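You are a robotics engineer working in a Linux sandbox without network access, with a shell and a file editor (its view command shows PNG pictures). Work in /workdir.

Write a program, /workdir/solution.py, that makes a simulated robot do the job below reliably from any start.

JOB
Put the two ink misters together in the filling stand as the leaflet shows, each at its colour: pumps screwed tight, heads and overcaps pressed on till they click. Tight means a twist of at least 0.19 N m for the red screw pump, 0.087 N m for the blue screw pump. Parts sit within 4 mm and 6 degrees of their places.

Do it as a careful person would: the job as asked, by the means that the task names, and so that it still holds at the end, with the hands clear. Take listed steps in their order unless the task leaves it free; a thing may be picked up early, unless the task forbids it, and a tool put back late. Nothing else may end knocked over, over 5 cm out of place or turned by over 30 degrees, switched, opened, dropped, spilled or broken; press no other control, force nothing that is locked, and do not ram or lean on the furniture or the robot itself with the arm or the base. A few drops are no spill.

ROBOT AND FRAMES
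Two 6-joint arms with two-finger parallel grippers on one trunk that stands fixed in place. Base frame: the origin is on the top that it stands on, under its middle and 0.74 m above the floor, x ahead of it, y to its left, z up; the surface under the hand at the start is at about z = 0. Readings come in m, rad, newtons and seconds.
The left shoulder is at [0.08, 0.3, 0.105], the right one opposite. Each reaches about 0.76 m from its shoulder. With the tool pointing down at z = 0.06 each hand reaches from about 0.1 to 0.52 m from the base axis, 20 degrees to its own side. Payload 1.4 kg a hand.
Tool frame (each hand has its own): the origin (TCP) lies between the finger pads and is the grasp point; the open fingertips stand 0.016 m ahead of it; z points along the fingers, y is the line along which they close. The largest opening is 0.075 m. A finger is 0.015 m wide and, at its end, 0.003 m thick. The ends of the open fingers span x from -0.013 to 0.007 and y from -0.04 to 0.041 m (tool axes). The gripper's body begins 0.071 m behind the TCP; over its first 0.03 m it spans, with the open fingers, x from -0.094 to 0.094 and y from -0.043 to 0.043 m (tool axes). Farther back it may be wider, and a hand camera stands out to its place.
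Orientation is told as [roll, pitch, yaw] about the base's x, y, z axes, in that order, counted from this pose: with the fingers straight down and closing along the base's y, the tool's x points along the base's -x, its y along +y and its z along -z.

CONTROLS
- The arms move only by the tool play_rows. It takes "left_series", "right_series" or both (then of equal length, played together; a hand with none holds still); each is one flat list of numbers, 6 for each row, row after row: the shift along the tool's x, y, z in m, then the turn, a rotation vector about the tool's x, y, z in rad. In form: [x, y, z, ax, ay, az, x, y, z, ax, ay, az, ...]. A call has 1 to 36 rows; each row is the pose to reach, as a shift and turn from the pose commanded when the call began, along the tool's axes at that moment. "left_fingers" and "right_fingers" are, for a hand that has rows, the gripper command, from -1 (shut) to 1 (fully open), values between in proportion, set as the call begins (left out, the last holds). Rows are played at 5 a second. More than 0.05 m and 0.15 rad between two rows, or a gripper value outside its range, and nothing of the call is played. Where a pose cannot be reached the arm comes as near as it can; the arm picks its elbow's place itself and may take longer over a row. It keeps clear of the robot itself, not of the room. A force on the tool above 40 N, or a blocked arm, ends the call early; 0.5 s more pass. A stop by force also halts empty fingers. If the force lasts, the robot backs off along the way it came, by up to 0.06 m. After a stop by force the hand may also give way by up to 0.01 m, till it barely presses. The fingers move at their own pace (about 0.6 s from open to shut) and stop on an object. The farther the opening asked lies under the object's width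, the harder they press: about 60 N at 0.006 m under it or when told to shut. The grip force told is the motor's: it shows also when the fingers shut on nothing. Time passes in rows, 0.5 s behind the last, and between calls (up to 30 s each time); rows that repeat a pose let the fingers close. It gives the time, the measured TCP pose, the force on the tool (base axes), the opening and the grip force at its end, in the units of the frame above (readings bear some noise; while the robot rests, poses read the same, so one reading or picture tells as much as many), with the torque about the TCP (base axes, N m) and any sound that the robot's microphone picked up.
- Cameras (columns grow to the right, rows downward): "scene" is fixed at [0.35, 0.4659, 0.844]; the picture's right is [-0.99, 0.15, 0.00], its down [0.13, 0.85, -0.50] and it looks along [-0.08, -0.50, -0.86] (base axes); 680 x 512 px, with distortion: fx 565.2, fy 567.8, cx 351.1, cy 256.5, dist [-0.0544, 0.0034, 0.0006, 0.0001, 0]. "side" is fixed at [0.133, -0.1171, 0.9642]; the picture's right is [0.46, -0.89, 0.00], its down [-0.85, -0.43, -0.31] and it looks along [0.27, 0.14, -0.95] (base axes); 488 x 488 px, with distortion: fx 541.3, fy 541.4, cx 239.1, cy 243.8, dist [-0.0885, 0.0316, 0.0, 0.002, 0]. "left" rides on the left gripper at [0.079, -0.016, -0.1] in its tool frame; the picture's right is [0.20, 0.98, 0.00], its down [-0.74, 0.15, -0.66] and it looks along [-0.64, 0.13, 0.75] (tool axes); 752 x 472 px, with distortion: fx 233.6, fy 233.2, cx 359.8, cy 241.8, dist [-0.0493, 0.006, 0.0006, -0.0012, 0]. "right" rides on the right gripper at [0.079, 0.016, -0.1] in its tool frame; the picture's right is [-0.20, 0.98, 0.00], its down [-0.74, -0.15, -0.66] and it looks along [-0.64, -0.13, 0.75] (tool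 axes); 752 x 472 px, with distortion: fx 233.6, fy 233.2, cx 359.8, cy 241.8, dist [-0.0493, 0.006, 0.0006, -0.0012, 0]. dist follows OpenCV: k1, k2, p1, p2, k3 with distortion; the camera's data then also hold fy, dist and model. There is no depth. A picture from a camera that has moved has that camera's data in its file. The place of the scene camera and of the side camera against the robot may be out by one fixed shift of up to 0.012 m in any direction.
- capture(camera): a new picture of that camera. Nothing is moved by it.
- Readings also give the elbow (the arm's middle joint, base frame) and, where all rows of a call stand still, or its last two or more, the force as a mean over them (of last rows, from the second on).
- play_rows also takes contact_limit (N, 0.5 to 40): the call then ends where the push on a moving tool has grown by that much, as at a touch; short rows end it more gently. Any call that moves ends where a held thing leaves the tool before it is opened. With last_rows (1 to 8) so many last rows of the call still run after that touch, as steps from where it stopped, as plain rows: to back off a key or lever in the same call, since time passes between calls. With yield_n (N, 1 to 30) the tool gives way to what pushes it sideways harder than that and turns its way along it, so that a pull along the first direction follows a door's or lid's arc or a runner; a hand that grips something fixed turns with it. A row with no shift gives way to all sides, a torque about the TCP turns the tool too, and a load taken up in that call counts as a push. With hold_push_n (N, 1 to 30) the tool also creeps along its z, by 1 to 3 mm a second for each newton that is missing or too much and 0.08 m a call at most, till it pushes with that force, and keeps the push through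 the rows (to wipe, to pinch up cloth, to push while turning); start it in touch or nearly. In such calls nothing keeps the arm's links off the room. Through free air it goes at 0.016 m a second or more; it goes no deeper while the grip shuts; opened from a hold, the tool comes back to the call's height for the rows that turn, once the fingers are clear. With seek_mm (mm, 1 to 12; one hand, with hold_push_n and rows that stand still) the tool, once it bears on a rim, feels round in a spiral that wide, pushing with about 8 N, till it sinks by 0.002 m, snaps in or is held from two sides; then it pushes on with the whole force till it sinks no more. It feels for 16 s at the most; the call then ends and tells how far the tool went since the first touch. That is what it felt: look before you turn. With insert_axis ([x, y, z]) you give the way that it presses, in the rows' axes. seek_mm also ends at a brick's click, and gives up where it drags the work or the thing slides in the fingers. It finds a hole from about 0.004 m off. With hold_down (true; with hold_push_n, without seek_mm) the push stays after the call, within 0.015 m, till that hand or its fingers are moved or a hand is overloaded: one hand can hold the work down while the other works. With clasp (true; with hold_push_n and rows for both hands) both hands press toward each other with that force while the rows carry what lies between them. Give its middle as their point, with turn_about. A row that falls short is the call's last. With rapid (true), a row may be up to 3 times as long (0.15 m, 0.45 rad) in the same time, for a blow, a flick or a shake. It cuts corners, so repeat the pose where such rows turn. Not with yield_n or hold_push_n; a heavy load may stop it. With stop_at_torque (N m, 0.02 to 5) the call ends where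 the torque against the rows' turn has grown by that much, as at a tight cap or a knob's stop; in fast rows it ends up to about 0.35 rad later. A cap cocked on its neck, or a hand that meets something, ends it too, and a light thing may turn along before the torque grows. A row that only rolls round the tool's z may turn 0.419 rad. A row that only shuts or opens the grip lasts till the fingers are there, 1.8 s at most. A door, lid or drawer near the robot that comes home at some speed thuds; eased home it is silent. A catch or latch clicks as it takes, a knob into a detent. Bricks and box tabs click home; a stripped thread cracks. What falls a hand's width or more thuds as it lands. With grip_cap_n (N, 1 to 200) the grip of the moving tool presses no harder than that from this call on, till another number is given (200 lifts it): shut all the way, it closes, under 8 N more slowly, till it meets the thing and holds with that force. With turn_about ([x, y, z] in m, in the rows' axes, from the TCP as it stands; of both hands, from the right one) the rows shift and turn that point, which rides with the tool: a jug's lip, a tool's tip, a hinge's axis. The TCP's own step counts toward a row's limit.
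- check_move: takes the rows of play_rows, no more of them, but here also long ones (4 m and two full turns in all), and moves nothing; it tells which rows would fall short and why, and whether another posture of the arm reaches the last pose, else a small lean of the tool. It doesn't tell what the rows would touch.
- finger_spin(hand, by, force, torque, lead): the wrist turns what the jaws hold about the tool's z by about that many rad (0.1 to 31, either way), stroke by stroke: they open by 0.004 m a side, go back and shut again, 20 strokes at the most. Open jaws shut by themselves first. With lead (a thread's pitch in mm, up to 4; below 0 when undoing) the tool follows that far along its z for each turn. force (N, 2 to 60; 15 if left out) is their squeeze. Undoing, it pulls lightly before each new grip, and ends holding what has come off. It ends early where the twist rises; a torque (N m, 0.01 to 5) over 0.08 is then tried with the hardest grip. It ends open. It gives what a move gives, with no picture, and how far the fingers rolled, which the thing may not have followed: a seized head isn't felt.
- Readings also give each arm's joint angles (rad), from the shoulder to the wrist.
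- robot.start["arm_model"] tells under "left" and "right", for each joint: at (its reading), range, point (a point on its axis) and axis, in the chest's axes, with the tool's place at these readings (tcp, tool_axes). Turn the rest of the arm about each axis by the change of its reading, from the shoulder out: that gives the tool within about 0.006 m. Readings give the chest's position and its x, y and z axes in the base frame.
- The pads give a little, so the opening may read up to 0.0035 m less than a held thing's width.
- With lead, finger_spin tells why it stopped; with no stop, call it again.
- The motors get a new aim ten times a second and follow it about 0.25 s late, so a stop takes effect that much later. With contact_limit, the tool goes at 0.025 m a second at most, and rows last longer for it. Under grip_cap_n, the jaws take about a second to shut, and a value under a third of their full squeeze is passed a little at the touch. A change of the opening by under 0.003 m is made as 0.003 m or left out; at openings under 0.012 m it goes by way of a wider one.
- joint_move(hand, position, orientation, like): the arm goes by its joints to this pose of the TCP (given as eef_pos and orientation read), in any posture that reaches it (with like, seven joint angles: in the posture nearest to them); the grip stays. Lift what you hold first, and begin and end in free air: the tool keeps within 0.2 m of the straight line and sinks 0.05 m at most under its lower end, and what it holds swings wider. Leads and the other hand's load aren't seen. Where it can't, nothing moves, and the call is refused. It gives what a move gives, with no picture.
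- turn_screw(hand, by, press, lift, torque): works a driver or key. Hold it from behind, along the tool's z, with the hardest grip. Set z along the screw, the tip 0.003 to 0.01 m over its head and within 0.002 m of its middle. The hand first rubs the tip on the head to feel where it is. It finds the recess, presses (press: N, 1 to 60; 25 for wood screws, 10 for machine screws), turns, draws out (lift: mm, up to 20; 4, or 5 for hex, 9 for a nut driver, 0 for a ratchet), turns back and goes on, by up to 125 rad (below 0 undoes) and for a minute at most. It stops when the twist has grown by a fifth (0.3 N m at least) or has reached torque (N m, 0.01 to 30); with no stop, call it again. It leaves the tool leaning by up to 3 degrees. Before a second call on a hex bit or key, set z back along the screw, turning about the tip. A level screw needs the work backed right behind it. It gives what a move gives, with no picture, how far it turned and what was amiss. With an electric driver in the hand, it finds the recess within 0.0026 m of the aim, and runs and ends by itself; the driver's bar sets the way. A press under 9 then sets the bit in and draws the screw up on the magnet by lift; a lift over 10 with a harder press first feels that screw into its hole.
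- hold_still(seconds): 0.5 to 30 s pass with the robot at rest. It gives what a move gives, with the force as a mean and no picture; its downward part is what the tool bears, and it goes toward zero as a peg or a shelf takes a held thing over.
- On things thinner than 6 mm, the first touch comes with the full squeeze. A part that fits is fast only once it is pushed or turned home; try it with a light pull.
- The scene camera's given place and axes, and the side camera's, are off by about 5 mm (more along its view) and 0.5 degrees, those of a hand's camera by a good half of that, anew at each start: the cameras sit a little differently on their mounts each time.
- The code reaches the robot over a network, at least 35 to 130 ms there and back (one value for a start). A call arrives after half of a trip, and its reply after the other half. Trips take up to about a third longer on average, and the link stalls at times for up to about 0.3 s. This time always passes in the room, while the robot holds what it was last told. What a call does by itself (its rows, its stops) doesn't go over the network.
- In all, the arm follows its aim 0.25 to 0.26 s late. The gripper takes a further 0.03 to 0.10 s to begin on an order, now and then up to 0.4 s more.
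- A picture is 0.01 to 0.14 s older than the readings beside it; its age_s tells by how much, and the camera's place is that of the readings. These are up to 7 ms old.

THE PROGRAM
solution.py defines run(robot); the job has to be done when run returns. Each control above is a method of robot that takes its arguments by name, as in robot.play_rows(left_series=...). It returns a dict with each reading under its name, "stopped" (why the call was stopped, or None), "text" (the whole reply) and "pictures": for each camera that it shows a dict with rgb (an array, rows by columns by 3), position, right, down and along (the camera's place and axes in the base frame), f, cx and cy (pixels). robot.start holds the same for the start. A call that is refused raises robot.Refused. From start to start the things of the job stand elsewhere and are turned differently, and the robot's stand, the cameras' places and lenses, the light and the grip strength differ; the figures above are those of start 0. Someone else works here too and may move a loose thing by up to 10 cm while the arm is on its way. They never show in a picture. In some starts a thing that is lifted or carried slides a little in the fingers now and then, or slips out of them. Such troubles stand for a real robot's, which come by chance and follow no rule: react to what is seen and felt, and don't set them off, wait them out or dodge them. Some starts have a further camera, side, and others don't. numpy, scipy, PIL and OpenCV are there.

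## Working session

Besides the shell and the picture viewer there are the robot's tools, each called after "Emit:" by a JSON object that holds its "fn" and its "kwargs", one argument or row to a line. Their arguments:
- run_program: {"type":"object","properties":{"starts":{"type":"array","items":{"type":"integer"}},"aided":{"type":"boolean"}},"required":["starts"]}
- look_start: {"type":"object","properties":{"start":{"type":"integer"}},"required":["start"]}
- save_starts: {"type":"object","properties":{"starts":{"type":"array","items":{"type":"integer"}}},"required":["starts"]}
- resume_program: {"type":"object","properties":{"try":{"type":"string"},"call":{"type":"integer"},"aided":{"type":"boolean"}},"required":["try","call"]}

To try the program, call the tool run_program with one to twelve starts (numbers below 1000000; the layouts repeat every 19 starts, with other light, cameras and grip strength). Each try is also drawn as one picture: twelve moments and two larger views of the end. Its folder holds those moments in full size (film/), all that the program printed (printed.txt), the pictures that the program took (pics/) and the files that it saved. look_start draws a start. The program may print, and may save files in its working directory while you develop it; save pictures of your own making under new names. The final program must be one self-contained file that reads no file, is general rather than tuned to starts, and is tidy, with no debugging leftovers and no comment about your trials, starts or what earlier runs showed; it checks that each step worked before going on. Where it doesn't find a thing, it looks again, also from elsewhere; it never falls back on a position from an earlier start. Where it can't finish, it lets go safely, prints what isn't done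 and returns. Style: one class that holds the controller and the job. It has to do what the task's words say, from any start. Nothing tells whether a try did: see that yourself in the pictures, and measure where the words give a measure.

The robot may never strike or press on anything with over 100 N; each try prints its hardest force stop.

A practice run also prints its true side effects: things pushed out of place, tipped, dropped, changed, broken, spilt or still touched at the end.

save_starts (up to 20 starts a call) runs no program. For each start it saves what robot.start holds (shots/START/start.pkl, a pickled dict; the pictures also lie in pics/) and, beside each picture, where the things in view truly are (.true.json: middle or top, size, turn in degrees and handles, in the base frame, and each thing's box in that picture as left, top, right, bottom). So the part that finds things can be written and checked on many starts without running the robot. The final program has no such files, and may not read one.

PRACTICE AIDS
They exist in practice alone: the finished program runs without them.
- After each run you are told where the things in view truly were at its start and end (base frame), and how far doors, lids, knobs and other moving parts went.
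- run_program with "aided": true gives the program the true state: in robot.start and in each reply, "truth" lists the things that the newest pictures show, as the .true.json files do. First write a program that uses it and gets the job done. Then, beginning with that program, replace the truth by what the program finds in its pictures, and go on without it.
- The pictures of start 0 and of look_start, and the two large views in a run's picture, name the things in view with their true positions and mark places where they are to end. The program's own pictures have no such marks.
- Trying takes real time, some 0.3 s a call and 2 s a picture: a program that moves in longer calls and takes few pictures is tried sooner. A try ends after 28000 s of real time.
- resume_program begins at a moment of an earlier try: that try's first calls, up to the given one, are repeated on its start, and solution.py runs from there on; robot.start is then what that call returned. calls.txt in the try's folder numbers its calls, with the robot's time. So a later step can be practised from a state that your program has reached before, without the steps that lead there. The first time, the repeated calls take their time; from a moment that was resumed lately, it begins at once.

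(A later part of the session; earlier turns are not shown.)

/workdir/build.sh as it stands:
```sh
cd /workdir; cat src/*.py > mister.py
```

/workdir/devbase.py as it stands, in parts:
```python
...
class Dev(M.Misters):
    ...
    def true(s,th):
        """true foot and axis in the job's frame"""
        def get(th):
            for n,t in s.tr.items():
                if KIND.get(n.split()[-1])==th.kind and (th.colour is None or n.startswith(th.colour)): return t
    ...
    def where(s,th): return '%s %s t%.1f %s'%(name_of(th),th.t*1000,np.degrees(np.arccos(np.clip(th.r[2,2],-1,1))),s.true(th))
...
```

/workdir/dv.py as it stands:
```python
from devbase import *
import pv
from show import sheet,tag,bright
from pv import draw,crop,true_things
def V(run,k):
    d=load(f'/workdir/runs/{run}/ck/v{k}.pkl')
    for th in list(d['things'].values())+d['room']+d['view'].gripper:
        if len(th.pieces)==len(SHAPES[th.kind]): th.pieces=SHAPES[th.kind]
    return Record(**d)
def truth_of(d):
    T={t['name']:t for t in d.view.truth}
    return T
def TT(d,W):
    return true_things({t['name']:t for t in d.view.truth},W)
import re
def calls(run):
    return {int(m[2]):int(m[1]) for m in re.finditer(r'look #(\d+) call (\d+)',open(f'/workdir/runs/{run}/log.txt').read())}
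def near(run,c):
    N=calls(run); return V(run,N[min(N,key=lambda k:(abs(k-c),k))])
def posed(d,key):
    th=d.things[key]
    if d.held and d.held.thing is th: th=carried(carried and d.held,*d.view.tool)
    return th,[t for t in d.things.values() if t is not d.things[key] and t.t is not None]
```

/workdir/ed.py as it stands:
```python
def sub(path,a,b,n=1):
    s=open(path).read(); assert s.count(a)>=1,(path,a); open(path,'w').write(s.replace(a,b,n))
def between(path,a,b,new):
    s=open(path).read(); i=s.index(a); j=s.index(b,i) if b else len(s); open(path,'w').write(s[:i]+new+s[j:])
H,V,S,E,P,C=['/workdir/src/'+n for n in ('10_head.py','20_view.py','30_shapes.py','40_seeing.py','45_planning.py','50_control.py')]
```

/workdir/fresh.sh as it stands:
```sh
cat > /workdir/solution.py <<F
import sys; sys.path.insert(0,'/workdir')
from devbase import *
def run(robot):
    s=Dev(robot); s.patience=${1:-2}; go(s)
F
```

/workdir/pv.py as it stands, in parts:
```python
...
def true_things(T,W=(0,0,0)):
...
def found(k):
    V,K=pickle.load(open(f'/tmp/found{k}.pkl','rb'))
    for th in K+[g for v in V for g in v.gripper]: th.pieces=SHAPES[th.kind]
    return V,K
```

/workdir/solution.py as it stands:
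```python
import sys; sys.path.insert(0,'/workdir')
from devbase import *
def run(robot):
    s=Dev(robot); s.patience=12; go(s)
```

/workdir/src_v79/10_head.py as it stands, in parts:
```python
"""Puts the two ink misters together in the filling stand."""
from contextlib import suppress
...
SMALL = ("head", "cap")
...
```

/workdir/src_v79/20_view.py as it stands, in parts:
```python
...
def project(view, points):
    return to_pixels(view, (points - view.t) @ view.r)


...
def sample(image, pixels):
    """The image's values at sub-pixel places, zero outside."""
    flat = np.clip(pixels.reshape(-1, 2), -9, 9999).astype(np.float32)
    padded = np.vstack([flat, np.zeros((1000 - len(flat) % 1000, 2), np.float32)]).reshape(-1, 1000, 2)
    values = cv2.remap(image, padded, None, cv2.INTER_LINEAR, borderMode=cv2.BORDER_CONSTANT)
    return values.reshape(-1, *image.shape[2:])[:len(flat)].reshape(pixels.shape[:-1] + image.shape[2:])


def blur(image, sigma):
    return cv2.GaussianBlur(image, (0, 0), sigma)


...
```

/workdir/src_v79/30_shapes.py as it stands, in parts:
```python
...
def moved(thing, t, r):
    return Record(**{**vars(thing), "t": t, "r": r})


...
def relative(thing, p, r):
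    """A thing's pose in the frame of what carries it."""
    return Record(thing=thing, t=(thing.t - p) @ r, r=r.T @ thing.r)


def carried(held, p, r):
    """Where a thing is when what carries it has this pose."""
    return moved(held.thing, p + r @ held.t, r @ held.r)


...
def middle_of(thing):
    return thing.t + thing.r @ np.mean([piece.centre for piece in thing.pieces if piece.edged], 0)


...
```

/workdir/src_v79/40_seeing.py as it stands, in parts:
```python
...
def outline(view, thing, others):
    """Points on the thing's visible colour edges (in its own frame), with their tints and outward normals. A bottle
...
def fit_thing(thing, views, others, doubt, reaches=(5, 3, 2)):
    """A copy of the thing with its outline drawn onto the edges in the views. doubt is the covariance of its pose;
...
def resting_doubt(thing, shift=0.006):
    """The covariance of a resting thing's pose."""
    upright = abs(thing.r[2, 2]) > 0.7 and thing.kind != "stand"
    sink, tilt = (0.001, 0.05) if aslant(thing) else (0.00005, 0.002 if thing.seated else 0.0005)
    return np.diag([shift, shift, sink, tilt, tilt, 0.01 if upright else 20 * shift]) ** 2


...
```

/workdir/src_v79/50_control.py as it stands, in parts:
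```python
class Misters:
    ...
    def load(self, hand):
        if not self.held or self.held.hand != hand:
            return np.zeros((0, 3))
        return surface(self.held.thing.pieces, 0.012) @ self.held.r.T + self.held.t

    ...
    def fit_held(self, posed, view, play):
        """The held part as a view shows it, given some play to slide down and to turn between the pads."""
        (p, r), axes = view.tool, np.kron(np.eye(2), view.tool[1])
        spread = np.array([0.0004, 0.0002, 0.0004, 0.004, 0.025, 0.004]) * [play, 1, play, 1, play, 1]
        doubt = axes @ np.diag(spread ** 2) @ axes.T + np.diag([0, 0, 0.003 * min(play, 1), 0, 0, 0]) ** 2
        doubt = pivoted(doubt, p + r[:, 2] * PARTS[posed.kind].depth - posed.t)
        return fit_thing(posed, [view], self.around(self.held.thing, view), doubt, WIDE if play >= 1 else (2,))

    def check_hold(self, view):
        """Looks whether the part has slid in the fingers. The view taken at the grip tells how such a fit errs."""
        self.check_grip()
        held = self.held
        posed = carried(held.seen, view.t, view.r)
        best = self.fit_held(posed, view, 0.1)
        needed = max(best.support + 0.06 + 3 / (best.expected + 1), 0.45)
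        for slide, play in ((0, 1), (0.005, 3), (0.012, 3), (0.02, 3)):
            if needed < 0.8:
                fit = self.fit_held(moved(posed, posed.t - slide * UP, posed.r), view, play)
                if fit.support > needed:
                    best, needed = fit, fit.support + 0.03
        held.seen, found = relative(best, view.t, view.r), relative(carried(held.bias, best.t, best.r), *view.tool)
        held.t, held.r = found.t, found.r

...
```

View /workdir/view/a.png

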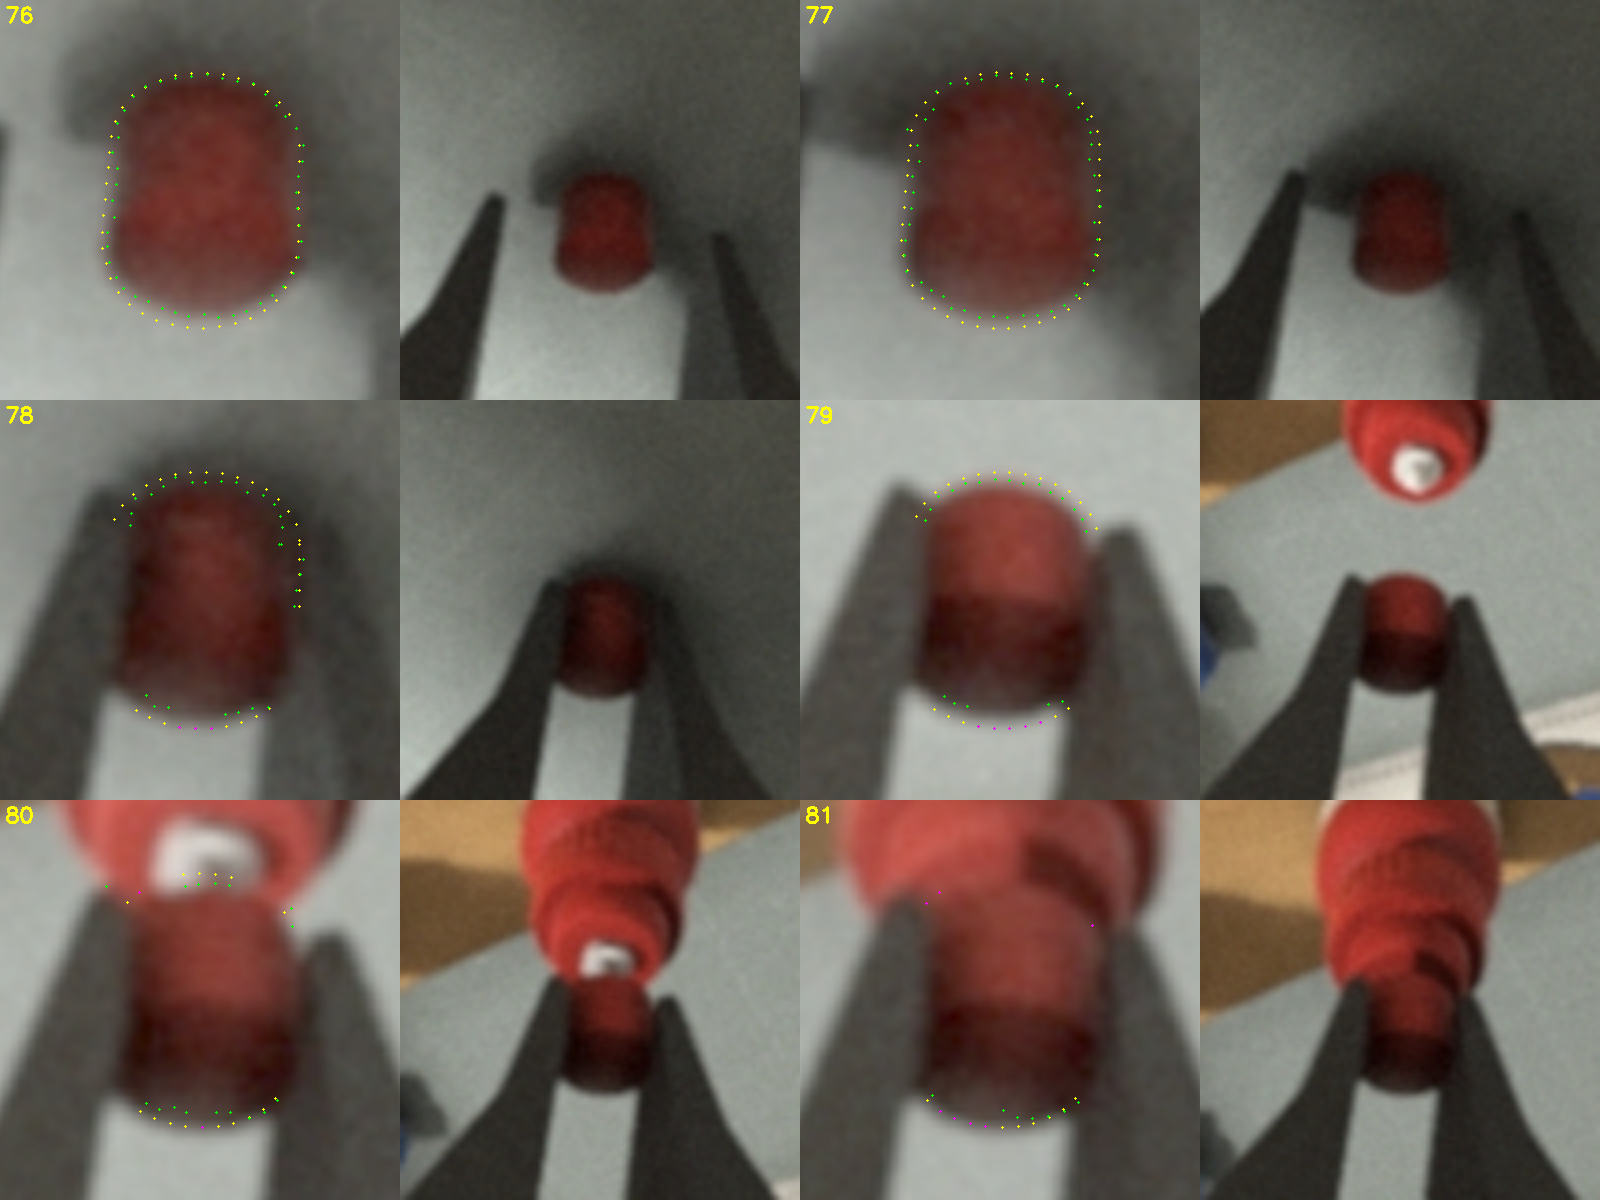

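```bash
cd /workdir; for d in runs/0[5-9]*; do [ -f $d/log.txt ] && grep -H "SLID" $d/log.txt | sed 's/runs.//; s/.log.txt: */ /; s/hold SLID//' ; done | cut -c1-190 | awk '$1>="050"' | tail -70; cat runs/0[5-9]*/log.txt | grep -c "^ *hold"
```

```text
056_start37  [-1.2 -0.5 -0.3] [ 0.  -0.1  0.1] sup 0.49 0.51 0.58 0.38 0.34 /34 blue cap [346.8  -3.2 118.8] t1.0 TRUE [347.4  -3.9 120.5] t1 y174
062_start46  [-0.5  0.9 -0.4] [-0.1 -0.1  0.2] sup 0.52 0.49 0.49 0.19 0.21 /34 blue head [346.4  51.6 147.4] t1.0 TRUE [347.1  52.2 147.5] t1 y-118
062_start46  [-1.2 -0.1  0.1] [-0.1 -0.3 -0.1] sup 0.44 0.42 0.50 0.32 0.31 /32 blue cap [347.6  46.6 156.7] t0.6 TRUE [350.3  46.1 156.5] t1 y-176
069_start46  [-1.2 -0.6 -0.4] [ 0.1 -0.4  0. ] sup 0.77 /19 red head [411.5 -15.6 151.5] t1.8 TRUE [412.3 -15.8 151.5] t2 y-154
069_start46  [ 1.  -0.4  0.4] [-0.   0.2 -0.1] sup 0.80 /20 red head [409.7 -14.4 125.7] t0.8 TRUE [410.2 -14.8 125.5] t1 y-154
069_start46  [-1.3  0.3  0.1] [-0.1 -0.3 -0. ] sup 0.46 0.47 0.50 0.38 0.28 /31 blue cap [347.1  48.2 155.2] t0.6 TRUE [349.1  47.1 155.5] t0 y-164
069_start46  [ 1.  -0.5 -0.2] [ 0.1  0.2 -0.1] sup 0.54 0.61 0.58 0.36 0.33 /33 blue cap [344.4  47.6 131.8] t0.5 TRUE [345.3  48.2 131.5] t1 y-164
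070_start46  [ 1.  -0.2  0.8] [-0.   3.7 -0. ] sup 0.48 0.63 0.72 0.29 0.13 /107 red bottle [408.2 -16.3  72.1] t3.7 TRUE [403.6 -17.   72.5] t9 y9
070_start46  [ 5.3  0.1 -2.3] [-0.   5.5  0.1] sup 0.57 0.62 0.69 0.27 0.12 /111 red bottle [406.7 -16.4  42.2] t5.2 TRUE [402.  -14.4  41.7] t10 y6
070_start46  [0.2 0.4 2.3] [ 0.  -0.1 -0.1] sup 0.37 0.50 0.55 0.38 0.36 /25 blue head [345.6  49.2 122. ] t1.0 TRUE [345.4  49.4 124.5] t1 y-117
070_start46  [-1.  -0.1  0.2] [-0.2 -0.3 -0.1] sup 0.38 0.43 0.50 0.38 0.28 /32 blue cap [347.8  46.1 157.4] t0.4 TRUE [350.4  45.3 157.5] t0 y-165
071_start46  [-1.   0.  -0.8] [ 0.1 -0.3  0.2] sup 0.77 /22 red head [411.5 -17.  151.1] t1.5 TRUE [412.3 -17.8 150.5] t2 y-154
071_start46  [0.7 0.9 0.5] [-0.2  0.1  0.1] sup 0.71 /49 blue cap [ 301.3 -163.    40. ] t90.2 TRUE [ 305.5 -141.1   40. ] t90 y-150
071_start46  [-0.9 -0.3 -0.2] [ 0.  -0.3 -0.1] sup 0.52 0.54 0.61 0.31 0.25 /32 blue cap [349.8  47.9 155.8] t0.7 TRUE [351.1  48.1 155.5] t0 y-165
072_start46  [-1.1 -0.5 -0.7] [ 0.2 -0.2  0.3] sup 0.79 /23 red head [410.6 -15.4 151.8] t1.5 TRUE [411.4 -15.9 151.5] t2 y-154
072_start46  [ 0.4 -0.4  3.8] [ 0.1 -0.2  0. ] sup 0.37 0.55 0.60 0.41 0.40 /28 blue head [346.   50.3 122.5] t1.3 TRUE [346.2  51.1 126.5] t1 y-118
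072_start46  [-1.1  0.2 -0.1] [-0.1 -0.2  0.2] sup 0.68 /32 red cap [407.7  -6.5 152.1] t0.4 TRUE [407.2  -7.  152.5] t0 y-169
072_start46  [0.  1.  0.5] [-0.2  0.1 -0. ] sup 0.79 /50 blue cap [ 302.9 -161.7   40.2] t90.2 TRUE [ 307.7 -140.5   40. ] t90 y-151
072_start46  [0.9 0.4 0. ] [ 0.   0.1 -0.1] sup 0.55 0.57 0.59 0.37 0.33 /33 blue cap [345.6  51.6 131.9] t0.5 TRUE [346.2  51.  131.5] t0 y-165
073_start50  [ 0.9 -0.4 -0.4] [ 0.  -0.  -0.3] sup 0.76 /39 red cap [248.7 127.7 150.5] t1.5 TRUE [250.8 127.1 151.5] t2 y165
073_start50  [-0.9 -0.4 -0.2] [0.  0.  0.1] sup 0.83 /56 blue cap [343.2 199.   74.7] t89.0 TRUE [359.3 182.8  74.7] t89 y90
073_start50  [ 1.5  0.1 -1. ] [-0. -0. -0.] sup 0.60 0.62 0.62 0.33 0.34 /35 blue cap [334.8  93.8 146.6] t1.9 TRUE [335.9  92.9 147.5] t2 y52
073_start51  [ 1.1 -0.3 -0.3] [-0.   0.1 -0.1] sup 0.65 0.71 0.69 0.31 0.28 /34 red cap [330.3  47.8 131.4] t0.9 TRUE [330.3  46.  132.5] t1 y102
073_start51  [ 1.1 -0.  -0.2] [-0.2  0.1 -0.2] sup 0.73 /34 red cap [329.5  47.9 132.2] t0.8 TRUE [329.2  47.4 134.5] t0 y102
073_start51  [ 0.7  0.5 -0.6] [-0.   0.  -0.1] sup 0.62 0.63 0.61 0.38 0.30 /36 blue cap [329.3 -43.2 154.4] t0.7 TRUE [331.5 -42.6 155.5] t1 y175
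073_start52  [-0.5  0.8 -0.8] [-0.1 -0.1 -0.1] sup 0.87 /37 red pump [235.9 -14.8 179.9] t1.2 TRUE [236.4 -14.9 179.5] t1 y-41
073_start52  [-0.3 -0.3 -0.9] [-0.   0.1  0.1] sup 0.90 /53 blue cap [304.2 176.7  79.4] t88.9 TRUE [321.5 192.7  78.7] t89 y-95
073_start53  [-1.  -0.4  1.1] [0.  0.  0.1] sup 0.80 /41 blue cap [330.3 -43.  143.7] t1.1 TRUE [331.7 -42.8 142.5] t2 y174
073_start54  [ 5.7 -0.5 13.3] [ 0.1 -0.   0.1] sup 0.03 0.82 /95 red bottle [197.7  73.6  58.6] t0.4 TRUE [198.2  74.1  58. ] t0 y17
073_start54  [0.2 0.3 1.3] [-0.   0.1 -0. ] sup 0.87 /45 blue pump [278.6  34.7 152. ] t1.4 TRUE [278.3  35.  152.5] t1 y-69
073_start54  [-0.6 -0.  -1.4] [ 0.  -0.2  0.1] sup 0.83 /31 blue pump [278.5  33.2 104.8] t1.0 TRUE [278.3  34.  104.5] t1 y-69
073_start54  [-1.7 -0.6 -0.9] [ 0.1 -0.1  0.1] sup 0.62 0.64 0.64 0.62 0.12 /42 blue cap [279.3  33.9 155.3] t2.0 TRUE [279.2  32.7 155.5] t2 y86
073_start55  [ 1.2 -0.2  0.4] [0.1 0.1 0.1] sup 0.88 /40 red pump [301.4  86.  166.4] t0.6 TRUE [301.4  85.9 166.5] t1 y-41
073_start55  [-1.3 -0.2 -0.4] [-0.  -1.8  0.1] sup 0.59 0.73 0.75 0.18 0.19 /31 blue head [212.5  93.1 144.4] t2.4 TRUE [211.2  94.2 143.5] t1 y-110
080_start1009  [-1.  -0.1 -0.3] [-0.  -0.3 -0. ] sup 0.87 /42 red pump [318.8  43.7 173.1] t1.8 TRUE [318.6  43.6 173.5] t2 y-59
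080_start1009  [1.  0.3 0.7] [0.1 0.3 0.1] sup 0.86 /43 red pump [319.7  44.1 166.6] t0.6 TRUE [319.4  43.9 166.5] t1 y-59
080_start1009  [-1.3  0.  -0.1] [-0.  -0.1 -0. ] sup 0.87 /40 blue pump [239.5  89.3 175.5] t1.4 TRUE [239.4  88.9 175.5] t1 y-59
080_start1009  [1.2 0.2 0. ] [ 0.1  0.1 -0.1] sup 0.86 /41 blue pump [239.7  88.7 165.5] t0.6 TRUE [240.4  88.9 165.5] t1 y-59
080_start1009  [ 0.3 -0.   1.4] [0.  0.3 0. ] sup 0.84 /42 blue pump [240.3  90.3 154.1] t1.1 TRUE [240.4  89.9 154.5] t1 y-59
080_start1009  [-0.3 -0.3 -1.3] [ 0.  -0.3 -0. ] sup 0.80 /29 blue pump [241.9  89.2 105. ] t1.0 TRUE [242.4  88.9 105.5] t1 y-59
080_start1009  [ 1.9 -0.1 -0.3] [-0.1  0.2  0. ] sup 0.74 /35 red cap [326.4  46.8 149.2] t1.3 TRUE [327.3  46.8 150.5] t1 y91
080_start1011  [-2.9  0.1  4.4] [ 0.1 -5.8 -0. ] sup 0.46 0.49 0.54 0.67 0.08 /25 red head [292.2 141.2 142.8] t5.6 TRUE [290.  142.1 146.5] t1 y23
080_start1011  [ 1.2  0.6 -0.3] [ 0.1 -0.1  0.1] sup 0.42 0.58 0.57 0.33 0.00 /20 red head [289.7 145.3 142.6] t1.3 TRUE [290.2 145.1 143.5] t1 y125
080_start1011  [0.9 0.6 0.3] [ 0.1 -0.2  0.1] sup 0.81 /52 red cap [ 263.3 -155.2   82.2] t103.7 TRUE [ 248.8 -175.5   81.7] t104 y18
080_start1011  [-1.4 -0.   0.6] [-0.2  0.  -0. ] sup 0.78 /43 blue cap [288.5  56.5 148.4] t1.4 TRUE [289.7  57.1 146.5] t2 y177
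080_start1021  [-1.5 -0.7 -0.3] [ 0.2 -0.1  0.1] sup 0.75 /41 blue cap [243.1  74.6 147.9] t1.1 TRUE [243.2  73.1 146.5] t1 y84
080_start1021  [ 1.5  0.3 -0.6] [-0.1 -0.1 -0. ] sup 0.66 0.85 /40 blue cap [241.9  75.6 134.7] t1.3 TRUE [241.2  75.1 131.5] t1 y82
080_start1031  [-2.7  0.2  3.9] [ 0.  -3.8 -0. ] sup 0.37 0.79 /90 blue bottle [291.   65.   65.1] t3.4 TRUE [293.2  70.5  66.2] t6 y-132
080_start1031  [-0.9  0.2 -0.5] [ 0.1 -0.4 -0. ] sup 0.86 /41 blue pump [288.2  65.9 178.2] t1.1 TRUE [288.5  66.  178.5] t1 y-50
080_start1031  [ 0.4 -0.1  1.2] [-0.   0.1 -0.1] sup 0.86 /41 blue pump [289.3  69.4 156.1] t0.8 TRUE [289.5  69.  156.5] t1 y-50
080_start1031  [-0.5 -0.  -1. ] [-0.  -0.1 -0.1] sup 0.82 /29 blue pump [289.6  68.4 104.6] t0.9 TRUE [290.5  68.  104.5] t1 y-50
080_start1031  [-1.3 -0.5 -0.1] [ 0.  -0.1 -0.1] sup 0.72 /22 red head [367.9  21.1 141.5] t1.0 TRUE [368.2  20.3 141.5] t1 y-43
080_start1031  [ 1.1  0.3 -0.2] [-0.1  0.1  0. ] sup 0.70 /23 red head [369.2  24.2 124.9] t0.9 TRUE [369.2  24.3 125.5] t1 y-43
080_start1031  [-0.5  0.1 -2. ] [-0.   0.   0.2] sup 0.47 0.62 0.55 0.27 0.08 /34 blue head [297.4  70.5 148.5] t1.3 TRUE [297.2  70.2 146.5] t1 y-34
080_start1036  [-1.1  0.1  0.5] [-0.1 -0.2 -0. ] sup 0.87 /39 red pump [322.1  49.6 169.9] t1.5 TRUE [322.4  49.8 170.5] t2 y-59
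080_start1036  [ 1.3 -0.  -0.1] [-0.1  0.2 -0.2] sup 0.66 /33 red cap [325.1  46.7 131.7] t0.9 TRUE [325.2  47.  132.5] t1 y105
080_start1036  [ 0.2  0.4 -1.3] [-0.4 -0.3 -0. ] sup 0.65 0.66 0.71 0.37 0.31 /36 blue cap [231.7  46.7 147.6] t0.8 TRUE [233.4  46.1 148.5] t1 y146
080_start1036  [ 1.1 -0.2 -0. ] [0.2 0.3 0. ] sup 0.46 0.55 0.57 0.35 0.33 /37 blue cap [231.9  47.8 132.5] t1.2 TRUE [232.3  48.1 133.5] t1 y145
080_start1057  [-0.8  0.2 -1. ] [ 0.  -0.3 -0. ] sup 0.81 /41 red pump [248.3 127.5 176.3] t1.1 TRUE [248.5 128.1 176.5] t1 y-47
080_start1057  [ 1.3 -0.1 -0.2] [ 0.  -0.1  0.1] sup 0.83 /34 red cap [252.6 127.4 148.1] t0.8 TRUE [253.3 126.  149.5] t1 y106
080_start1057  [-0.4  0.2  2.1] [-0.1 -0.3  0.1] sup 0.58 0.85 /46 blue cap [299.8 214.9  68.9] t89.9 TRUE [315.  197.8  70. ] t90 y89
080_start1057  [ 1.2  1.1 -0.4] [ 0.2 -0.1  0.3] sup 0.64 0.67 0.67 0.32 0.30 /36 blue cap [334.8  95.7 151.9] t0.4 TRUE [335.2  95.  152.5] t1 y85
080_start1064  [0.4 0.2 1. ] [ 0.  -0.1 -0. ] sup 0.78 /96 blue bottle [354.1  56.8  75.4] t0.9 TRUE [354.4  57.8  75. ] t1 y-114
080_start1064  [ 1.4 -0.   2.8] [ 0.  -0.2 -0.1] sup 0.43 0.84 /36 red pump [263.3  60.2 187.1] t1.3 TRUE [263.6  60.6 187.5] t3 y-47
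080_start1064  [ 1.2 -0.3  3. ] [0.1 0.1 0.1] sup 0.52 0.86 /38 red pump [262.5  63.4 163.2] t0.4 TRUE [262.   63.2 163.5] t0 y-46
080_start1064  [-1.   0.1 -2.4] [-0.  -0.2 -0.1] sup 0.39 0.55 0.55 0.44 0.04 /31 red head [267.8  53.  147.3] t1.3 TRUE [267.9  53.3 144.5] t1 y-46
080_start1064  [-0.1 -0.2  5.9] [ 0. -1. -0.] sup 0.46 0.47 0.55 0.72 0.20 /24 red head [266.8  63.8 120.1] t2.0 TRUE [265.9  64.3 122.5] t1 y-47
080_start1064  [ 1.  -0.1 -1.4] [ 0.1 -0.1  0. ] sup 0.75 /33 red cap [263.6  63.8 152. ] t0.5 TRUE [265.3  63.1 152.5] t1 y169
080_start1064  [-2.7  0.   1.3] [-0.  -2.3 -0. ] sup 0.62 0.75 0.83 /41 blue cap [ 302.3 -151.9   67.6] t89.1 TRUE [ 278.2 -144.8   68.7] t89 y27
080_start1074  [ 1.  -0.8 -0.6] [ 0.2 -0.  -0.1] sup 0.60 0.63 0.60 0.35 0.35 /36 blue cap [233.1  45.2 147.7] t1.2 TRUE [235.5  44.1 148.5] t1 y144
1147
```

```bash
cd /workdir; nproc; cat > /tmp/x.py <<'EOF'
from dv import *
from multiprocessing import Pool
def fe(edge,pixels,reach,g):
    offsets = np.arange(-reach - 2.5, reach + 2.6, 0.5)
    rgb = sample(edge.view.smooth, pixels[:, None] + edge.normals[:, None] * offsets[:, None]).astype(np.float32)
    T=np.array([TINTS[tint] for tint in edge.tints])
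    share = np.einsum("nkc,nc->nk", rgb, T) / (rgb.mean(-1) + 12)
    lin=sample(edge.view.lin[g], pixels[:, None] + edge.normals[:, None] * offsets[:, None])
    signal = np.einsum("nkc,nc->nk", lin, T)
    drop = signal[:, 3:-7] + signal[:, 4:-6] - signal[:, 6:-4] - signal[:, 7:-3]
    crossing = (share[:, 1:-9] > 0.2) & (share[:, 9:-1] < 0.55 * share[:, 1:-9])
    k = (drop * crossing / (1 + (offsets[5:-5] / reach) ** 2)).argmax(1)
    near = np.clip(k[:, None] + np.arange(-3, 4), 0, drop.shape[1] - 1)
    weights = np.take_along_axis(drop, near, 1)
    weights = np.maximum(weights - 0.5 * weights.max(1, keepdims=True), 1e-9)
    return np.where(crossing.any(1), (offsets[5:-5][near] * weights).sum(1) / weights.sum(1), np.nan)
GS=(1,1.5,2.2)
def one(run):
    N=calls(run); res={}
    for c,k in N.items():
        if k<17: continue
        d=V(run,k); v=d.view
        if v.slack>1: continue
        v.lin={g:blur((v.rgb/np.float32(255))**np.float32(g),0.7) for g in GS}
        for key,th in d.things.items():
            if th.t is None or th.missed or th.joined or key[0] not in SMALL or (d.held and d.held.thing is th): continue
            if np.linalg.norm(th.t-v.t)>0.2: continue
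            others=[t for t in d.things.values() if t is not th and t.t is not None and not t.joined]
            fit=fit_thing(th,[v],others,resting_doubt(th,0.001))
            if fit.support<0.5 or fit.expected<25: continue
            e=outline(v,fit,others); px=project(v,e.points@fit.r.T+fit.t)
            row=[]
            for g in GS:
                m=fe(e,px,3,g); ok=np.isfinite(m)
                J=np.c_[e.normals,np.ones(len(m))][ok]; s=np.linalg.solve(J.T@J+np.diag([.1,.1,0]),J.T@m[ok]); row+=[s[2],np.std(m[ok]-J@s)]
            res.setdefault((v.hand,th.colour),[]).append(row)
    return run,res
runs=[r for r in sorted(os.listdir('runs')) if r[:3] in('080','073') and os.path.exists(f'runs/{r}/ck/v30.pkl')]
np.set_printoptions(precision=2)
A=[]
for run,res in Pool(4).imap(one,runs):
    for key,rows in sorted(res.items()):
        rows=np.array(rows)
        if len(rows)>4: print(run,key,len(rows),'bias',rows[:,::2].mean(0),'sd',rows[:,::2].std(0),'res',rows[:,1::2].mean(0))
        A.append(rows)
A=np.vstack(A); print(A.mean(0),A.std(0))
EOF
OMP_NUM_THREADS=1 sh py /tmp/x.py
```

```text
2
073_start49 ('left', 'red') 12 bias [-0.23 -0.15 -0.11] sd [0.29 0.36 0.47] res [0.44 0.43 0.51]
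073_start49 ('right', 'blue') 15 bias [-0.41 -0.39 -0.34] sd [0.33 0.35 0.38] res [0.41 0.4  0.48]
073_start49 ('right', 'red') 6 bias [-0.64 -0.46 -0.21] sd [0.16 0.13 0.08] res [0.47 0.48 0.49]
073_start50 ('left', 'blue') 23 bias [-0.41 -0.43 -0.41] sd [0.36 0.42 0.52] res [0.44 0.45 0.54]
073_start50 ('left', 'red') 19 bias [-0.34 -0.24 -0.09] sd [0.29 0.35 0.51] res [0.35 0.39 0.52]
073_start50 ('right', 'red') 7 bias [-0.45 -0.34 -0.19] sd [0.13 0.2  0.33] res [0.41 0.43 0.52]
073_start51 ('left', 'blue') 15 bias [-0.3  -0.24 -0.18] sd [0.38 0.33 0.34] res [0.45 0.42 0.49]
073_start51 ('left', 'red') 12 bias [-0.22 -0.14 -0.1 ] sd [0.29 0.24 0.3 ] res [0.38 0.39 0.49]
073_start51 ('right', 'red') 6 bias [-0.42 -0.43 -0.5 ] sd [0.27 0.3  0.47] res [0.3  0.31 0.4 ]
073_start52 ('left', 'blue') 14 bias [-0.5  -0.54 -0.57] sd [0.43 0.48 0.53] res [0.42 0.48 0.59]
073_start52 ('left', 'red') 14 bias [-0.4  -0.32 -0.2 ] sd [0.3  0.4  0.51] res [0.31 0.34 0.41]
073_start52 ('right', 'red') 8 bias [-0.53 -0.48 -0.44] sd [0.22 0.26 0.38] res [0.41 0.45 0.65]
073_start53 ('left', 'blue') 17 bias [-0.18 -0.21 -0.23] sd [0.45 0.37 0.34] res [0.43 0.41 0.5 ]
073_start53 ('left', 'red') 17 bias [-0.2  -0.22 -0.25] sd [0.35 0.35 0.38] res [0.34 0.34 0.39]
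073_start54 ('left', 'blue') 17 bias [-0.29 -0.27 -0.24] sd [0.42 0.33 0.35] res [0.38 0.39 0.53]
073_start54 ('left', 'red') 20 bias [-0.25 -0.15 -0.03] sd [0.42 0.41 0.45] res [0.3  0.33 0.44]
073_start55 ('left', 'red') 12 bias [-0.34 -0.25 -0.16] sd [0.23 0.25 0.3 ] res [0.45 0.44 0.52]
073_start55 ('right', 'blue') 13 bias [-0.45 -0.41 -0.35] sd [0.39 0.48 0.63] res [0.35 0.39 0.5 ]
073_start55 ('right', 'red') 5 bias [-0.48 -0.48 -0.49] sd [0.25 0.34 0.56] res [0.26 0.29 0.43]
080_start1009 ('left', 'blue') 18 bias [-0.24 -0.11  0.04] sd [0.32 0.23 0.21] res [0.35 0.34 0.47]
080_start1009 ('left', 'red') 21 bias [-0.39 -0.28 -0.2 ] sd [0.3  0.31 0.36] res [0.43 0.44 0.49]
080_start1011 ('left', 'blue') 20 bias [-0.37 -0.27 -0.13] sd [0.39 0.34 0.26] res [0.45 0.45 0.52]
080_start1011 ('left', 'red') 31 bias [-0.35 -0.27 -0.14] sd [0.27 0.3  0.39] res [0.37 0.38 0.42]
080_start1011 ('right', 'red') 6 bias [-0.39 -0.25 -0.09] sd [0.05 0.13 0.25] res [0.26 0.29 0.4 ]
080_start1021 ('left', 'blue') 14 bias [-0.34 -0.24 -0.11] sd [0.37 0.28 0.26] res [0.41 0.41 0.5 ]
080_start1021 ('left', 'red') 14 bias [-0.31 -0.2  -0.07] sd [0.23 0.3  0.41] res [0.44 0.45 0.51]
080_start1021 ('right', 'red') 5 bias [-0.72 -0.67 -0.61] sd [0.18 0.21 0.26] res [0.46 0.45 0.53]
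080_start1031 ('left', 'blue') 15 bias [-0.5  -0.44 -0.34] sd [0.34 0.32 0.23] res [0.4  0.45 0.68]
080_start1031 ('left', 'red') 22 bias [-0.43 -0.4  -0.34] sd [0.32 0.36 0.44] res [0.42 0.45 0.54]
080_start1031 ('right', 'blue') 12 bias [-0.28 -0.27 -0.3 ] sd [0.22 0.34 0.48] res [0.44 0.49 0.67]
080_start1036 ('left', 'blue') 35 bias [-0.34 -0.29 -0.21] sd [0.39 0.4  0.5 ] res [0.39 0.39 0.46]
080_start1036 ('left', 'red') 16 bias [-0.21 -0.12 -0.02] sd [0.25 0.26 0.32] res [0.35 0.36 0.45]
080_start1057 ('left', 'blue') 24 bias [-0.36 -0.35 -0.31] sd [0.32 0.37 0.5 ] res [0.39 0.4  0.49]
080_start1057 ('left', 'red') 16 bias [-0.24 -0.1   0.06] sd [0.24 0.34 0.53] res [0.39 0.37 0.48]
080_start1057 ('right', 'red') 5 bias [-0.48 -0.44 -0.41] sd [0.11 0.1  0.12] res [0.49 0.5  0.58]
080_start1064 ('left', 'blue') 5 bias [-0.49 -0.33 -0.15] sd [0.14 0.18 0.4 ] res [0.5  0.47 0.49]
080_start1064 ('left', 'red') 15 bias [-0.34 -0.19 -0.06] sd [0.25 0.26 0.33] res [0.38 0.37 0.55]
080_start1064 ('right', 'blue') 9 bias [-0.48 -0.53 -0.58] sd [0.18 0.32 0.45] res [0.37 0.36 0.45]
080_start1074 ('left', 'blue') 31 bias [-0.33 -0.32 -0.31] sd [0.36 0.38 0.5 ] res [0.37 0.39 0.49]
080_start1074 ('left', 'red') 12 bias [-0.16 -0.02  0.1 ] sd [0.29 0.26 0.32] res [0.38 0.39 0.5 ]
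[-0.35  0.39 -0.3   0.4  -0.22  0.5 ] [0.33 0.15 0.36 0.18 0.44 0.22]
```

```bash
cd /workdir; cat > holdeval.py <<'EOF'
from dv import *
from multiprocessing import Pool
import copy
def episodes(run):
    L=open(f'runs/{run}/log.txt').read().split('\n'); eps=[]; cur=None
    for a,b in zip(L,L[1:]):
        if a.startswith('pick'): cur=[]; eps.append(cur)
        m=re.match(r' *look #(\d+)',a)
        if m and b.strip().startswith('hold') and cur is not None: cur.append(int(m[1]))
    return [e for e in eps if e]
class Fake(M.Misters):
    def __init__(s): pass
    def check_grip(s): pass
def evaluate(run,variants):
    out=[]; stand=None
    for k in range(1,17):
        if os.path.exists(f'runs/{run}/ck/v{k}.pkl'): stand={t['name']:t for t in load(f'runs/{run}/ck/v{k}.pkl')['view'].truth or []}.get('filling stand',stand)
    for ep in episodes(run):
        helds={}
        for k in ep:
            d=V(run,k); v=d.view
            if not v.truth: continue
            T=truth_of(d); stand=T.get('filling stand',stand)
            if not stand: continue
            th=d.held.thing; true=true_things(T,(d.things['stand',None].t-stand['centre'])*[1,1,0]).get((th.kind,th.colour))
            row=[]
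            for name,cls in variants.items():
                s=cls(); s.things,s.room=d.things,d.room
                h=helds.setdefault(name,copy.copy(d.held)); h.thing=th; s.held=h
                s.check_hold(v); p=carried(h,*v.tool)
                if true is not None and abs(true.r[2,2])>0.9:
                    mid=PARTS[th.kind].length/2 if th.kind!='pump' else 0
                    e=(p.t+p.r[:,2]*mid)-(true.t+true.r[:,2]*mid)
                    row.append([np.linalg.norm(e[:2])*1000,e[2]*1000])
            if row: out.append((run,k,th.kind,v.slack,np.array(row)))
    return out
def report(variants,runs=None):
    runs=runs or [r for r in sorted(os.listdir('runs')) if r>'046' and os.path.exists(f'runs/{r}/ck/v1.pkl') and os.path.exists(f'runs/{r}/ck/v30.pkl')]
    R=sum(Pool(2).starmap(evaluate,[(r,variants) for r in runs]),[])
    np.set_printoptions(precision=2); print(list(variants))
    for kind in PARTS:
        E=np.array([r[4] for r in R if r[2]==kind])
        print(kind,len(E),'horiz rms',np.sqrt((E[...,0]**2).mean(0)),'n>2.2',(E[...,0]>2.2).sum(0),'vert rms',np.sqrt((E[...,1]**2).mean(0)),'n>2.2',(np.abs(E[...,1])>2.2).sum(0))
    np.set_printoptions(precision=1)
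    for r in R:
        if np.ptp(r[4],axis=0).max()>1.2: print(r[:4],*r[4])
EOF
cat > /tmp/x.py <<'EOF'
from holdeval import *
def variant(minpx):
    def check_hold(self, view):
        held = self.held
        posed = carried(held.seen, view.t, view.r)
        best = self.fit_held(posed, view, 0.1)
        needed = max(best.support + 0.06 + 3 / (best.expected + 1), 0.45)
        for slide, play in ((0, 1), (0.005, 3), (0.012, 3), (0.02, 3)):
            if needed < 0.8:
                fit = self.fit_held(moved(posed, posed.t - slide * UP, posed.r), view, play)
                px=np.linalg.norm(project(view,middle_of(fit))-project(view,middle_of(posed)))
                far=np.linalg.norm(middle_of(fit)-middle_of(posed))/np.linalg.norm(middle_of(posed)-view.t)*view.lens[0,0]
                if fit.support > needed and (px>minpx if minpx>0 else px>-minpx*far or fit.kind not in SMALL):
                    best, needed = fit, fit.support + 0.03
        held.seen, found = relative(best, view.t, view.r), relative(carried(held.bias, best.t, best.r), *view.tool)
        held.t, held.r = found.t, found.r
    return check_hold
class B(Fake): check_hold=variant(1.0)
class C(Fake): check_hold=variant(1.6)
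class D(Fake): check_hold=variant(-0.3)
report(dict(A=Fake,B=B,C=C,D=D))
EOF
time OMP_NUM_THREADS=1 sh py /tmp/x.py
```

```text
multiprocessing.pool.RemoteTraceback: 
"""
Traceback (most recent call last):
  File "/workdir/holdeval.py", line 30, in evaluate
    s.check_hold(v); p=carried(h,*v.tool)
    ~~~~~~~~~~~~^^^
  File "/workdir/mister.py", line 1487, in check_hold
    best = self.fit_held(posed, view, 0.1)
  File "/workdir/mister.py", line 1480, in fit_held
    return fit_thing(posed, [view], self.around(self.held.thing, view), doubt, WIDE if play >= 1 else (2,))
                                    ~~~~~~~~~~~^^^^^^^^^^^^^^^^^^^^^^^
  File "/workdir/mister.py", line 1158, in around
    return self.resting(thing) + ([carried(self.held, *view.tool)] if holds_other else [])
           ~~~~~~~~~~~~^^^^^^^
  File "/workdir/mister.py", line 1102, in resting
    if thing.t is not None and not thing.joined and not any(thing is other for other in but)]
                                   ^^^^^^^^^^^^
AttributeError: 'types.SimpleNamespace' object has no attribute 'joined'
"""

The above exception was the direct cause of the following exception:

Traceback (most recent call last):
  File "/tmp/x.py", line 21, in <module>
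    report(dict(A=Fake,B=B,C=C,D=D))
    ~~~~~~^^^^^^^^^^^^^^^^^^^^^^^^^^
  File "/workdir/holdeval.py", line 39, in report
    R=sum(Pool(2).starmap(evaluate,[(r,variants) for r in runs]),[])
          ~~~~~~~~~~~~~~~^^^^^^^^^^^^^^^^^^^^^^^^^^^^^^^^^^^^^^^
AttributeError: 'types.SimpleNamespace' object has no attribute 'joined'

real	0m19.306s
user	0m29.244s
sys	0m1.015s
```

```bash
cd /workdir; python3 - <<'EOF'
s=open('dv.py').read()
s=s.replace("        if len(th.pieces)==len(SHAPES[th.kind])","        vars(th).setdefault('joined',th.seated and th.kind!='bottle')\n        if len(th.pieces)==len(SHAPES[th.kind])")
open('dv.py','w').write(s)
EOF
time OMP_NUM_THREADS=1 sh py /tmp/x.py
```

```text
['A', 'B', 'C', 'D']
bottle 201 horiz rms [0.67 0.67 0.68 0.67] n>2.2 [0 0 0 0] vert rms [0.49 0.49 0.44 0.49] n>2.2 [1 1 0 1]
pump 425 horiz rms [1.97 1.97 1.97 1.97] n>2.2 [47 47 47 47] vert rms [0.53 0.53 0.53 0.53] n>2.2 [1 1 1 1]
head 206 horiz rms [0.73 0.73 0.7  0.7 ] n>2.2 [2 2 1 1] vert rms [0.9  0.9  0.83 0.83] n>2.2 [11 11  9  9]
cap 328 horiz rms [1.08 1.08 1.08 1.08] n>2.2 [7 7 7 7] vert rms [1.1  1.1  1.04 1.1 ] n>2.2 [9 9 4 9]
('056_start35', 45, 'bottle', 0.5) [0.2 1.4] [0.2 1.4] [ 0.8 -0.1] [0.2 1.4]
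('056_start35', 46, 'bottle', 0.5) [0.7 1.4] [0.7 1.4] [ 1.6 -0.1] [0.7 1.4]
('056_start35', 47, 'bottle', 0.5) [0.5 2.2] [0.5 2.2] [1.4 0.7] [0.5 2.2]
('080_start1011', 79, 'head', 0.5) [ 1.7 -3.7] [ 1.7 -3.7] [ 1.2 -0. ] [ 1.2 -0. ]
('080_start1011', 80, 'head', 0.5) [ 2.7 -3.3] [ 2.7 -3.3] [0.3 0.6] [0.3 0.6]
('080_start1021', 144, 'cap', 0.5) [0.5 3.2] [0.5 3.2] [0.6 1.4] [0.5 3.2]
('080_start1021', 146, 'cap', 0.5) [0.4 3.3] [0.4 3.3] [0.9 1.6] [0.4 3.3]
('080_start1021', 147, 'cap', 0.5) [0.4 3.3] [0.4 3.3] [0.7 1.5] [0.4 3.3]
('080_start1021', 148, 'cap', 0.5) [0.8 2.6] [0.8 2.6] [0.3 0.9] [0.8 2.6]
('080_start1021', 149, 'cap', 0.5) [0.8 3.2] [0.8 3.2] [0.3 1.4] [0.8 3.2]
real	0m53.445s
user	1m20.882s
sys	0m3.443s
```

```bash
cd /workdir; cat > /tmp/e.py <<'EOF'
from ed import *
sub(C,'''        """Looks whether the part has slid in the fingers. The view taken at the grip tells how such a fit errs."""
''','''        """Looks whether the part has slid in the fingers. The view taken at the grip tells how such a fit errs. A small
        part has to have shifted in the picture, since blur alone can make it seem farther off."""
''')
sub(C,'''                if fit.support > needed:
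                    best, needed''','''                shift = np.linalg.norm(project(view, middle_of(fit)) - project(view, middle_of(posed)))
                if fit.support > needed and (shift > 1.6 or fit.kind not in SMALL):
                    best, needed''')
EOF
sh py /tmp/e.py; sh build.sh; awk 'length>120' src/*.py; cat > /tmp/x.py <<'EOF'
from holdeval import *
runs=[r for r in sorted(os.listdir('runs')) if r>'046' and os.path.exists(f'runs/{r}/ck/v1.pkl') and os.path.exists(f'runs/{r}/ck/v30.pkl')]
R=sum(Pool(2).starmap(evaluate,[(r,dict(A=Fake)) for r in runs]),[])
for r in R:
    if r[4][0,0]>2.2 or abs(r[4][0,1])>2.5: print(*r[:4],r[4][0],end=' | ')
EOF
OMP_NUM_THREADS=1 sh py /tmp/x.py
```

```text
046_start19 68 pump 0.5 [ 2.72 -0.01] | 046_start19 176 cap 2.0 [2.37 0.03] | 051_start28 41 pump 0.5 [ 2.72 -0.39] | 051_start28 42 pump 0.5 [2.64 0.16] | 051_start28 43 pump 0.5 [2.86 0.36] | 051_start28 45 pump 0.5 [ 2.41 -0.23] | 051_start28 46 pump 0.5 [ 3.46 -0.27] | 051_start28 47 pump 2.0 [2.98 0.49] | 051_start28 49 pump 0.5 [ 2.76 -0.06] | 051_start28 50 pump 0.5 [3.47 0.43] | 051_start28 52 pump 0.5 [ 2.4  -0.45] | 051_start28 53 pump 0.5 [ 2.8  -0.64] | 051_start28 54 pump 0.5 [ 3.18 -0.29] | 051_start28 57 pump 2.0 [3.43 0.49] | 051_start28 58 pump 0.5 [2.64 0.12] | 051_start28 59 pump 0.5 [ 2.28 -0.34] | 051_start28 94 head 0.5 [2.32 0.56] | 051_start28 105 head 0.5 [ 1.34 -2.82] | 051_start28 118 cap 0.5 [ 2.51 -0.26] | 052_start31 76 pump 0.5 [8.03 0.12] | 052_start31 78 pump 0.5 [ 7.07 -0.67] | 052_start31 79 pump 0.5 [ 8.39 -0.46] | 052_start31 91 pump 0.5 [ 8.11 -0.28] | 052_start31 92 pump 0.5 [ 8.84 -0.63] | 052_start31 94 pump 0.5 [ 7.27 -0.02] | 052_start31 95 pump 0.5 [ 8.81 -0.2 ] | 052_start31 99 pump 0.5 [ 7.03 -0.45] | 052_start31 100 pump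 0.5 [ 8.37 -0.15] | 052_start31 102 pump 0.5 [ 7.24 -0.49] | 052_start31 103 pump 0.5 [ 8.51 -0.23] | 052_start31 118 pump 0.5 [3.49 1.06] | 052_start31 119 pump 0.5 [5.06 1.45] | 052_start31 121 pump 0.5 [4.45 1.27] | 052_start31 122 pump 0.5 [5.25 0.66] | 052_start31 124 pump 0.5 [4.72 0.26] | 052_start31 125 pump 0.5 [5.17 1.02] | 052_start31 127 pump 0.5 [3.07 0.61] | 052_start31 128 pump 0.5 [7.89 0.66] | 052_start31 140 pump 0.5 [7.85 1.15] | 052_start31 141 pump 0.5 [9.49 1.23] | 052_start31 143 pump 0.5 [7.7  1.52] | 052_start31 144 pump 0.5 [9.71 0.8 ] | 052_start31 192 pump 2.0 [ 2.96 -0.6 ] | 052_start31 193 pump 2.0 [ 4.   -0.78] | 052_start31 195 pump 2.0 [ 3.26 -1.08] | 052_start31 196 pump 2.0 [ 3.23 -1.46] | 052_start31 198 pump 2.0 [ 2.82 -1.06] | 052_start31 199 pump 2.0 [ 3.11 -1.31] | 052_start31 200 pump 2.0 [ 2.9  -1.67] | 052_start31 201 pump 2.0 [ 3.14 -1.6 ] | 052_start31 202 pump 2.0 [ 3.24 -1.82] | 056_start37 140 cap 2.0 [ 2.53 -1.19] | 062_start46 122 cap 2.0 [2.67 0.15] | 073_start51 135 cap 2.0 [ 2.39 -2.  ] | 073_start52 100 cap 0.5 [ 2.7  -0.84] | 080_start1031 161 cap 2.0 [ 3.24 -1.17] | 080_start1064 81 head 0.5 [0.29 2.8 ] | 080_start1064 82 head 0.5 [0.2  2.82] | 080_start1064 84 head 0.5 [0.26 2.66] | 080_start1064 85 head 0.5 [0.59 3.47] | 
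```

```bash
cd /workdir; cat runs/0[5-9]*/log.txt | grep -o "heard: [a-z ,]*" | sort | uniq -c; grep -h "stroke" runs/080_start1057/log.txt runs/080_start1064/log.txt | cut -c1-200 | head -50; sh fresh.sh 14
```

```text
    124 heard: snap
     12 heard: thud
 stroke 155 left red_pump . 8 -> [0.04] p [246.7 127.8 127.8] l15 F [-0.1  2.4 -1.8] Mz 0.02 op 46.0 g0
 stroke 163 left red_pump . 8 -> [0.03] p [247.5 127.6 126.6] l15 F [-1.8  0.4 -1.6] Mz -0.01 op 46.0 g0
 stroke 171 left red_pump . 8 -> [0.03] p [247.9 125.3 124.9] l14 F [-1.1  1.  -1.5] Mz -0.05 op 46.0 g0
 stroke 179 left red_pump . 8 -> [0.05] p [246.5 125.8 125. ] l15 F [-1.3  1.8 -0.7] Mz -0.04 op 46.0 g0
 stroke 190 left red_pump . 32.9 -> [0.03, 0.04, 0.05, 0.2] p [247.3 126.5 124.5] l15 F [-1.4  1.2 -0.9] Mz -0.03 op 46.0 g0
 stroke 201 left red_pump . 32.9 -> [0.48, 0.47, 0.37, 0.36] p [248.  126.3 122.7] l14 F [-1.4  0.2 -1.4] Mz -0.02 op 46.0 g0
 stroke 257 left blue_pump . 8 -> [0.07] p [330.2  96.5 132. ] l15 F [-2.6  1.5 -1.2] Mz -0.06 op 46.0 g0
 stroke 266 left blue_pump . 8 -> [0.06] p [331.6  94.7 131.2] l15 F [-1.7  1.6 -2.4] Mz -0.04 op 46.0 g0
 stroke 275 left blue_pump . 8 -> [0.03] p [330.6  95.8 129.6] l15 F [-2.2  1.6 -1.8] Mz -0.04 op 46.0 g0
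 stroke 284 left blue_pump . 8 -> [0.07] p [331.   94.8 128. ] l15 F [-2.4  1.7 -0.9] Mz -0.06 op 46.0 g0
 stroke 296 left blue_pump . 21.57 -> [0.04, 0.08, 0.02, 0.15] p [332.4  95.2 126.6] l15 F [-1.6  2.4 -1.1] Mz 0.0 op 46.0 g0
 stroke 307 left blue_pump . 21.57 -> [0.35, 0.3, 0.32, 0.19] p [333.   94.3 125.5] l15 F [-1.5  2.2 -0.6] Mz -0.02 op 46.0 g0
 stroke 163 left red_pump . 8 -> [0.05] p [261.2  62.4 130.7] l14 F [-1.7  1.9 -1.3] Mz -0.04 op 45.9 g0
 stroke 171 left red_pump . 8 -> [0.04] p [261.   62.5 128.4] l15 F [-0.8  0.2 -1.2] Mz 0.0 op 45.9 g0
 stroke 179 left red_pump . 8 -> [0.05] p [261.5  63.7 127.7] l15 F [-1.6  2.1 -1.2] Mz -0.01 op 45.9 g0
 stroke 187 left red_pump . 8 -> [0.03] p [260.7  63.6 127. ] l15 F [-1.1  2.2 -1.5] Mz -0.06 op 45.9 g0
 stroke 199 left red_pump . 32.9 -> [0.07, 0.02, 0.04, 0.25] p [262.   63.5 125.5] l14 F [-0.7  0.4 -0.8] Mz 0.03 op 45.9 g0
 stroke 210 left red_pump . 32.9 -> [0.36, 0.38, 0.32, 0.38] p [264.4  63.8 124.2] l15 F [-1.8  1.3 -1.4] Mz -0.03 op 45.9 g0
 stroke 261 left blue_pump . 8 -> [0.04] p [353.5  57.4 132.3] l15 F [-2.5  1.5 -1.5] Mz -0.04 op 46.4 g0
 stroke 272 left blue_pump . 8 -> [0.01] p [352.9  59.3 132.8] l15 F [-1.8  2.2 -0.8] Mz -0.04 op 45.6 g0
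 stroke 282 left blue_pump . 8 -> [0.04] p [352.   59.6 129.7] l15 F [-3.   1.6 -1.2] Mz -0.02 op 46.4 g0
 stroke 291 left blue_pump . 8 -> [0.06] p [352.9  59.6 130. ] l15 F [-0.9  2.  -1.5] Mz 0.0 op 46.4 g0
 stroke 302 left blue_pump . 21.57 -> [0.07, 0.05, 0.03] p [352.1  58.8 128.3] l15 F [-2.   1.5 -2.2] Mz 0.0 op 46.4 g0
 stroke 315 left blue_pump . 21.57 -> [0.05, 0.28, 0.27] p [353.1  56.9 128. ] l15 F [-1.   2.2 -1.1] Mz 0.0 op 46.4 g0
 stroke 327 left blue_pump . 21.57 -> [0.32, 0.26, 0.32] p [354.4  57.  127.4] l15 F [-1.5  1.3 -0.7] Mz -0.04 op 46.4 g0
```

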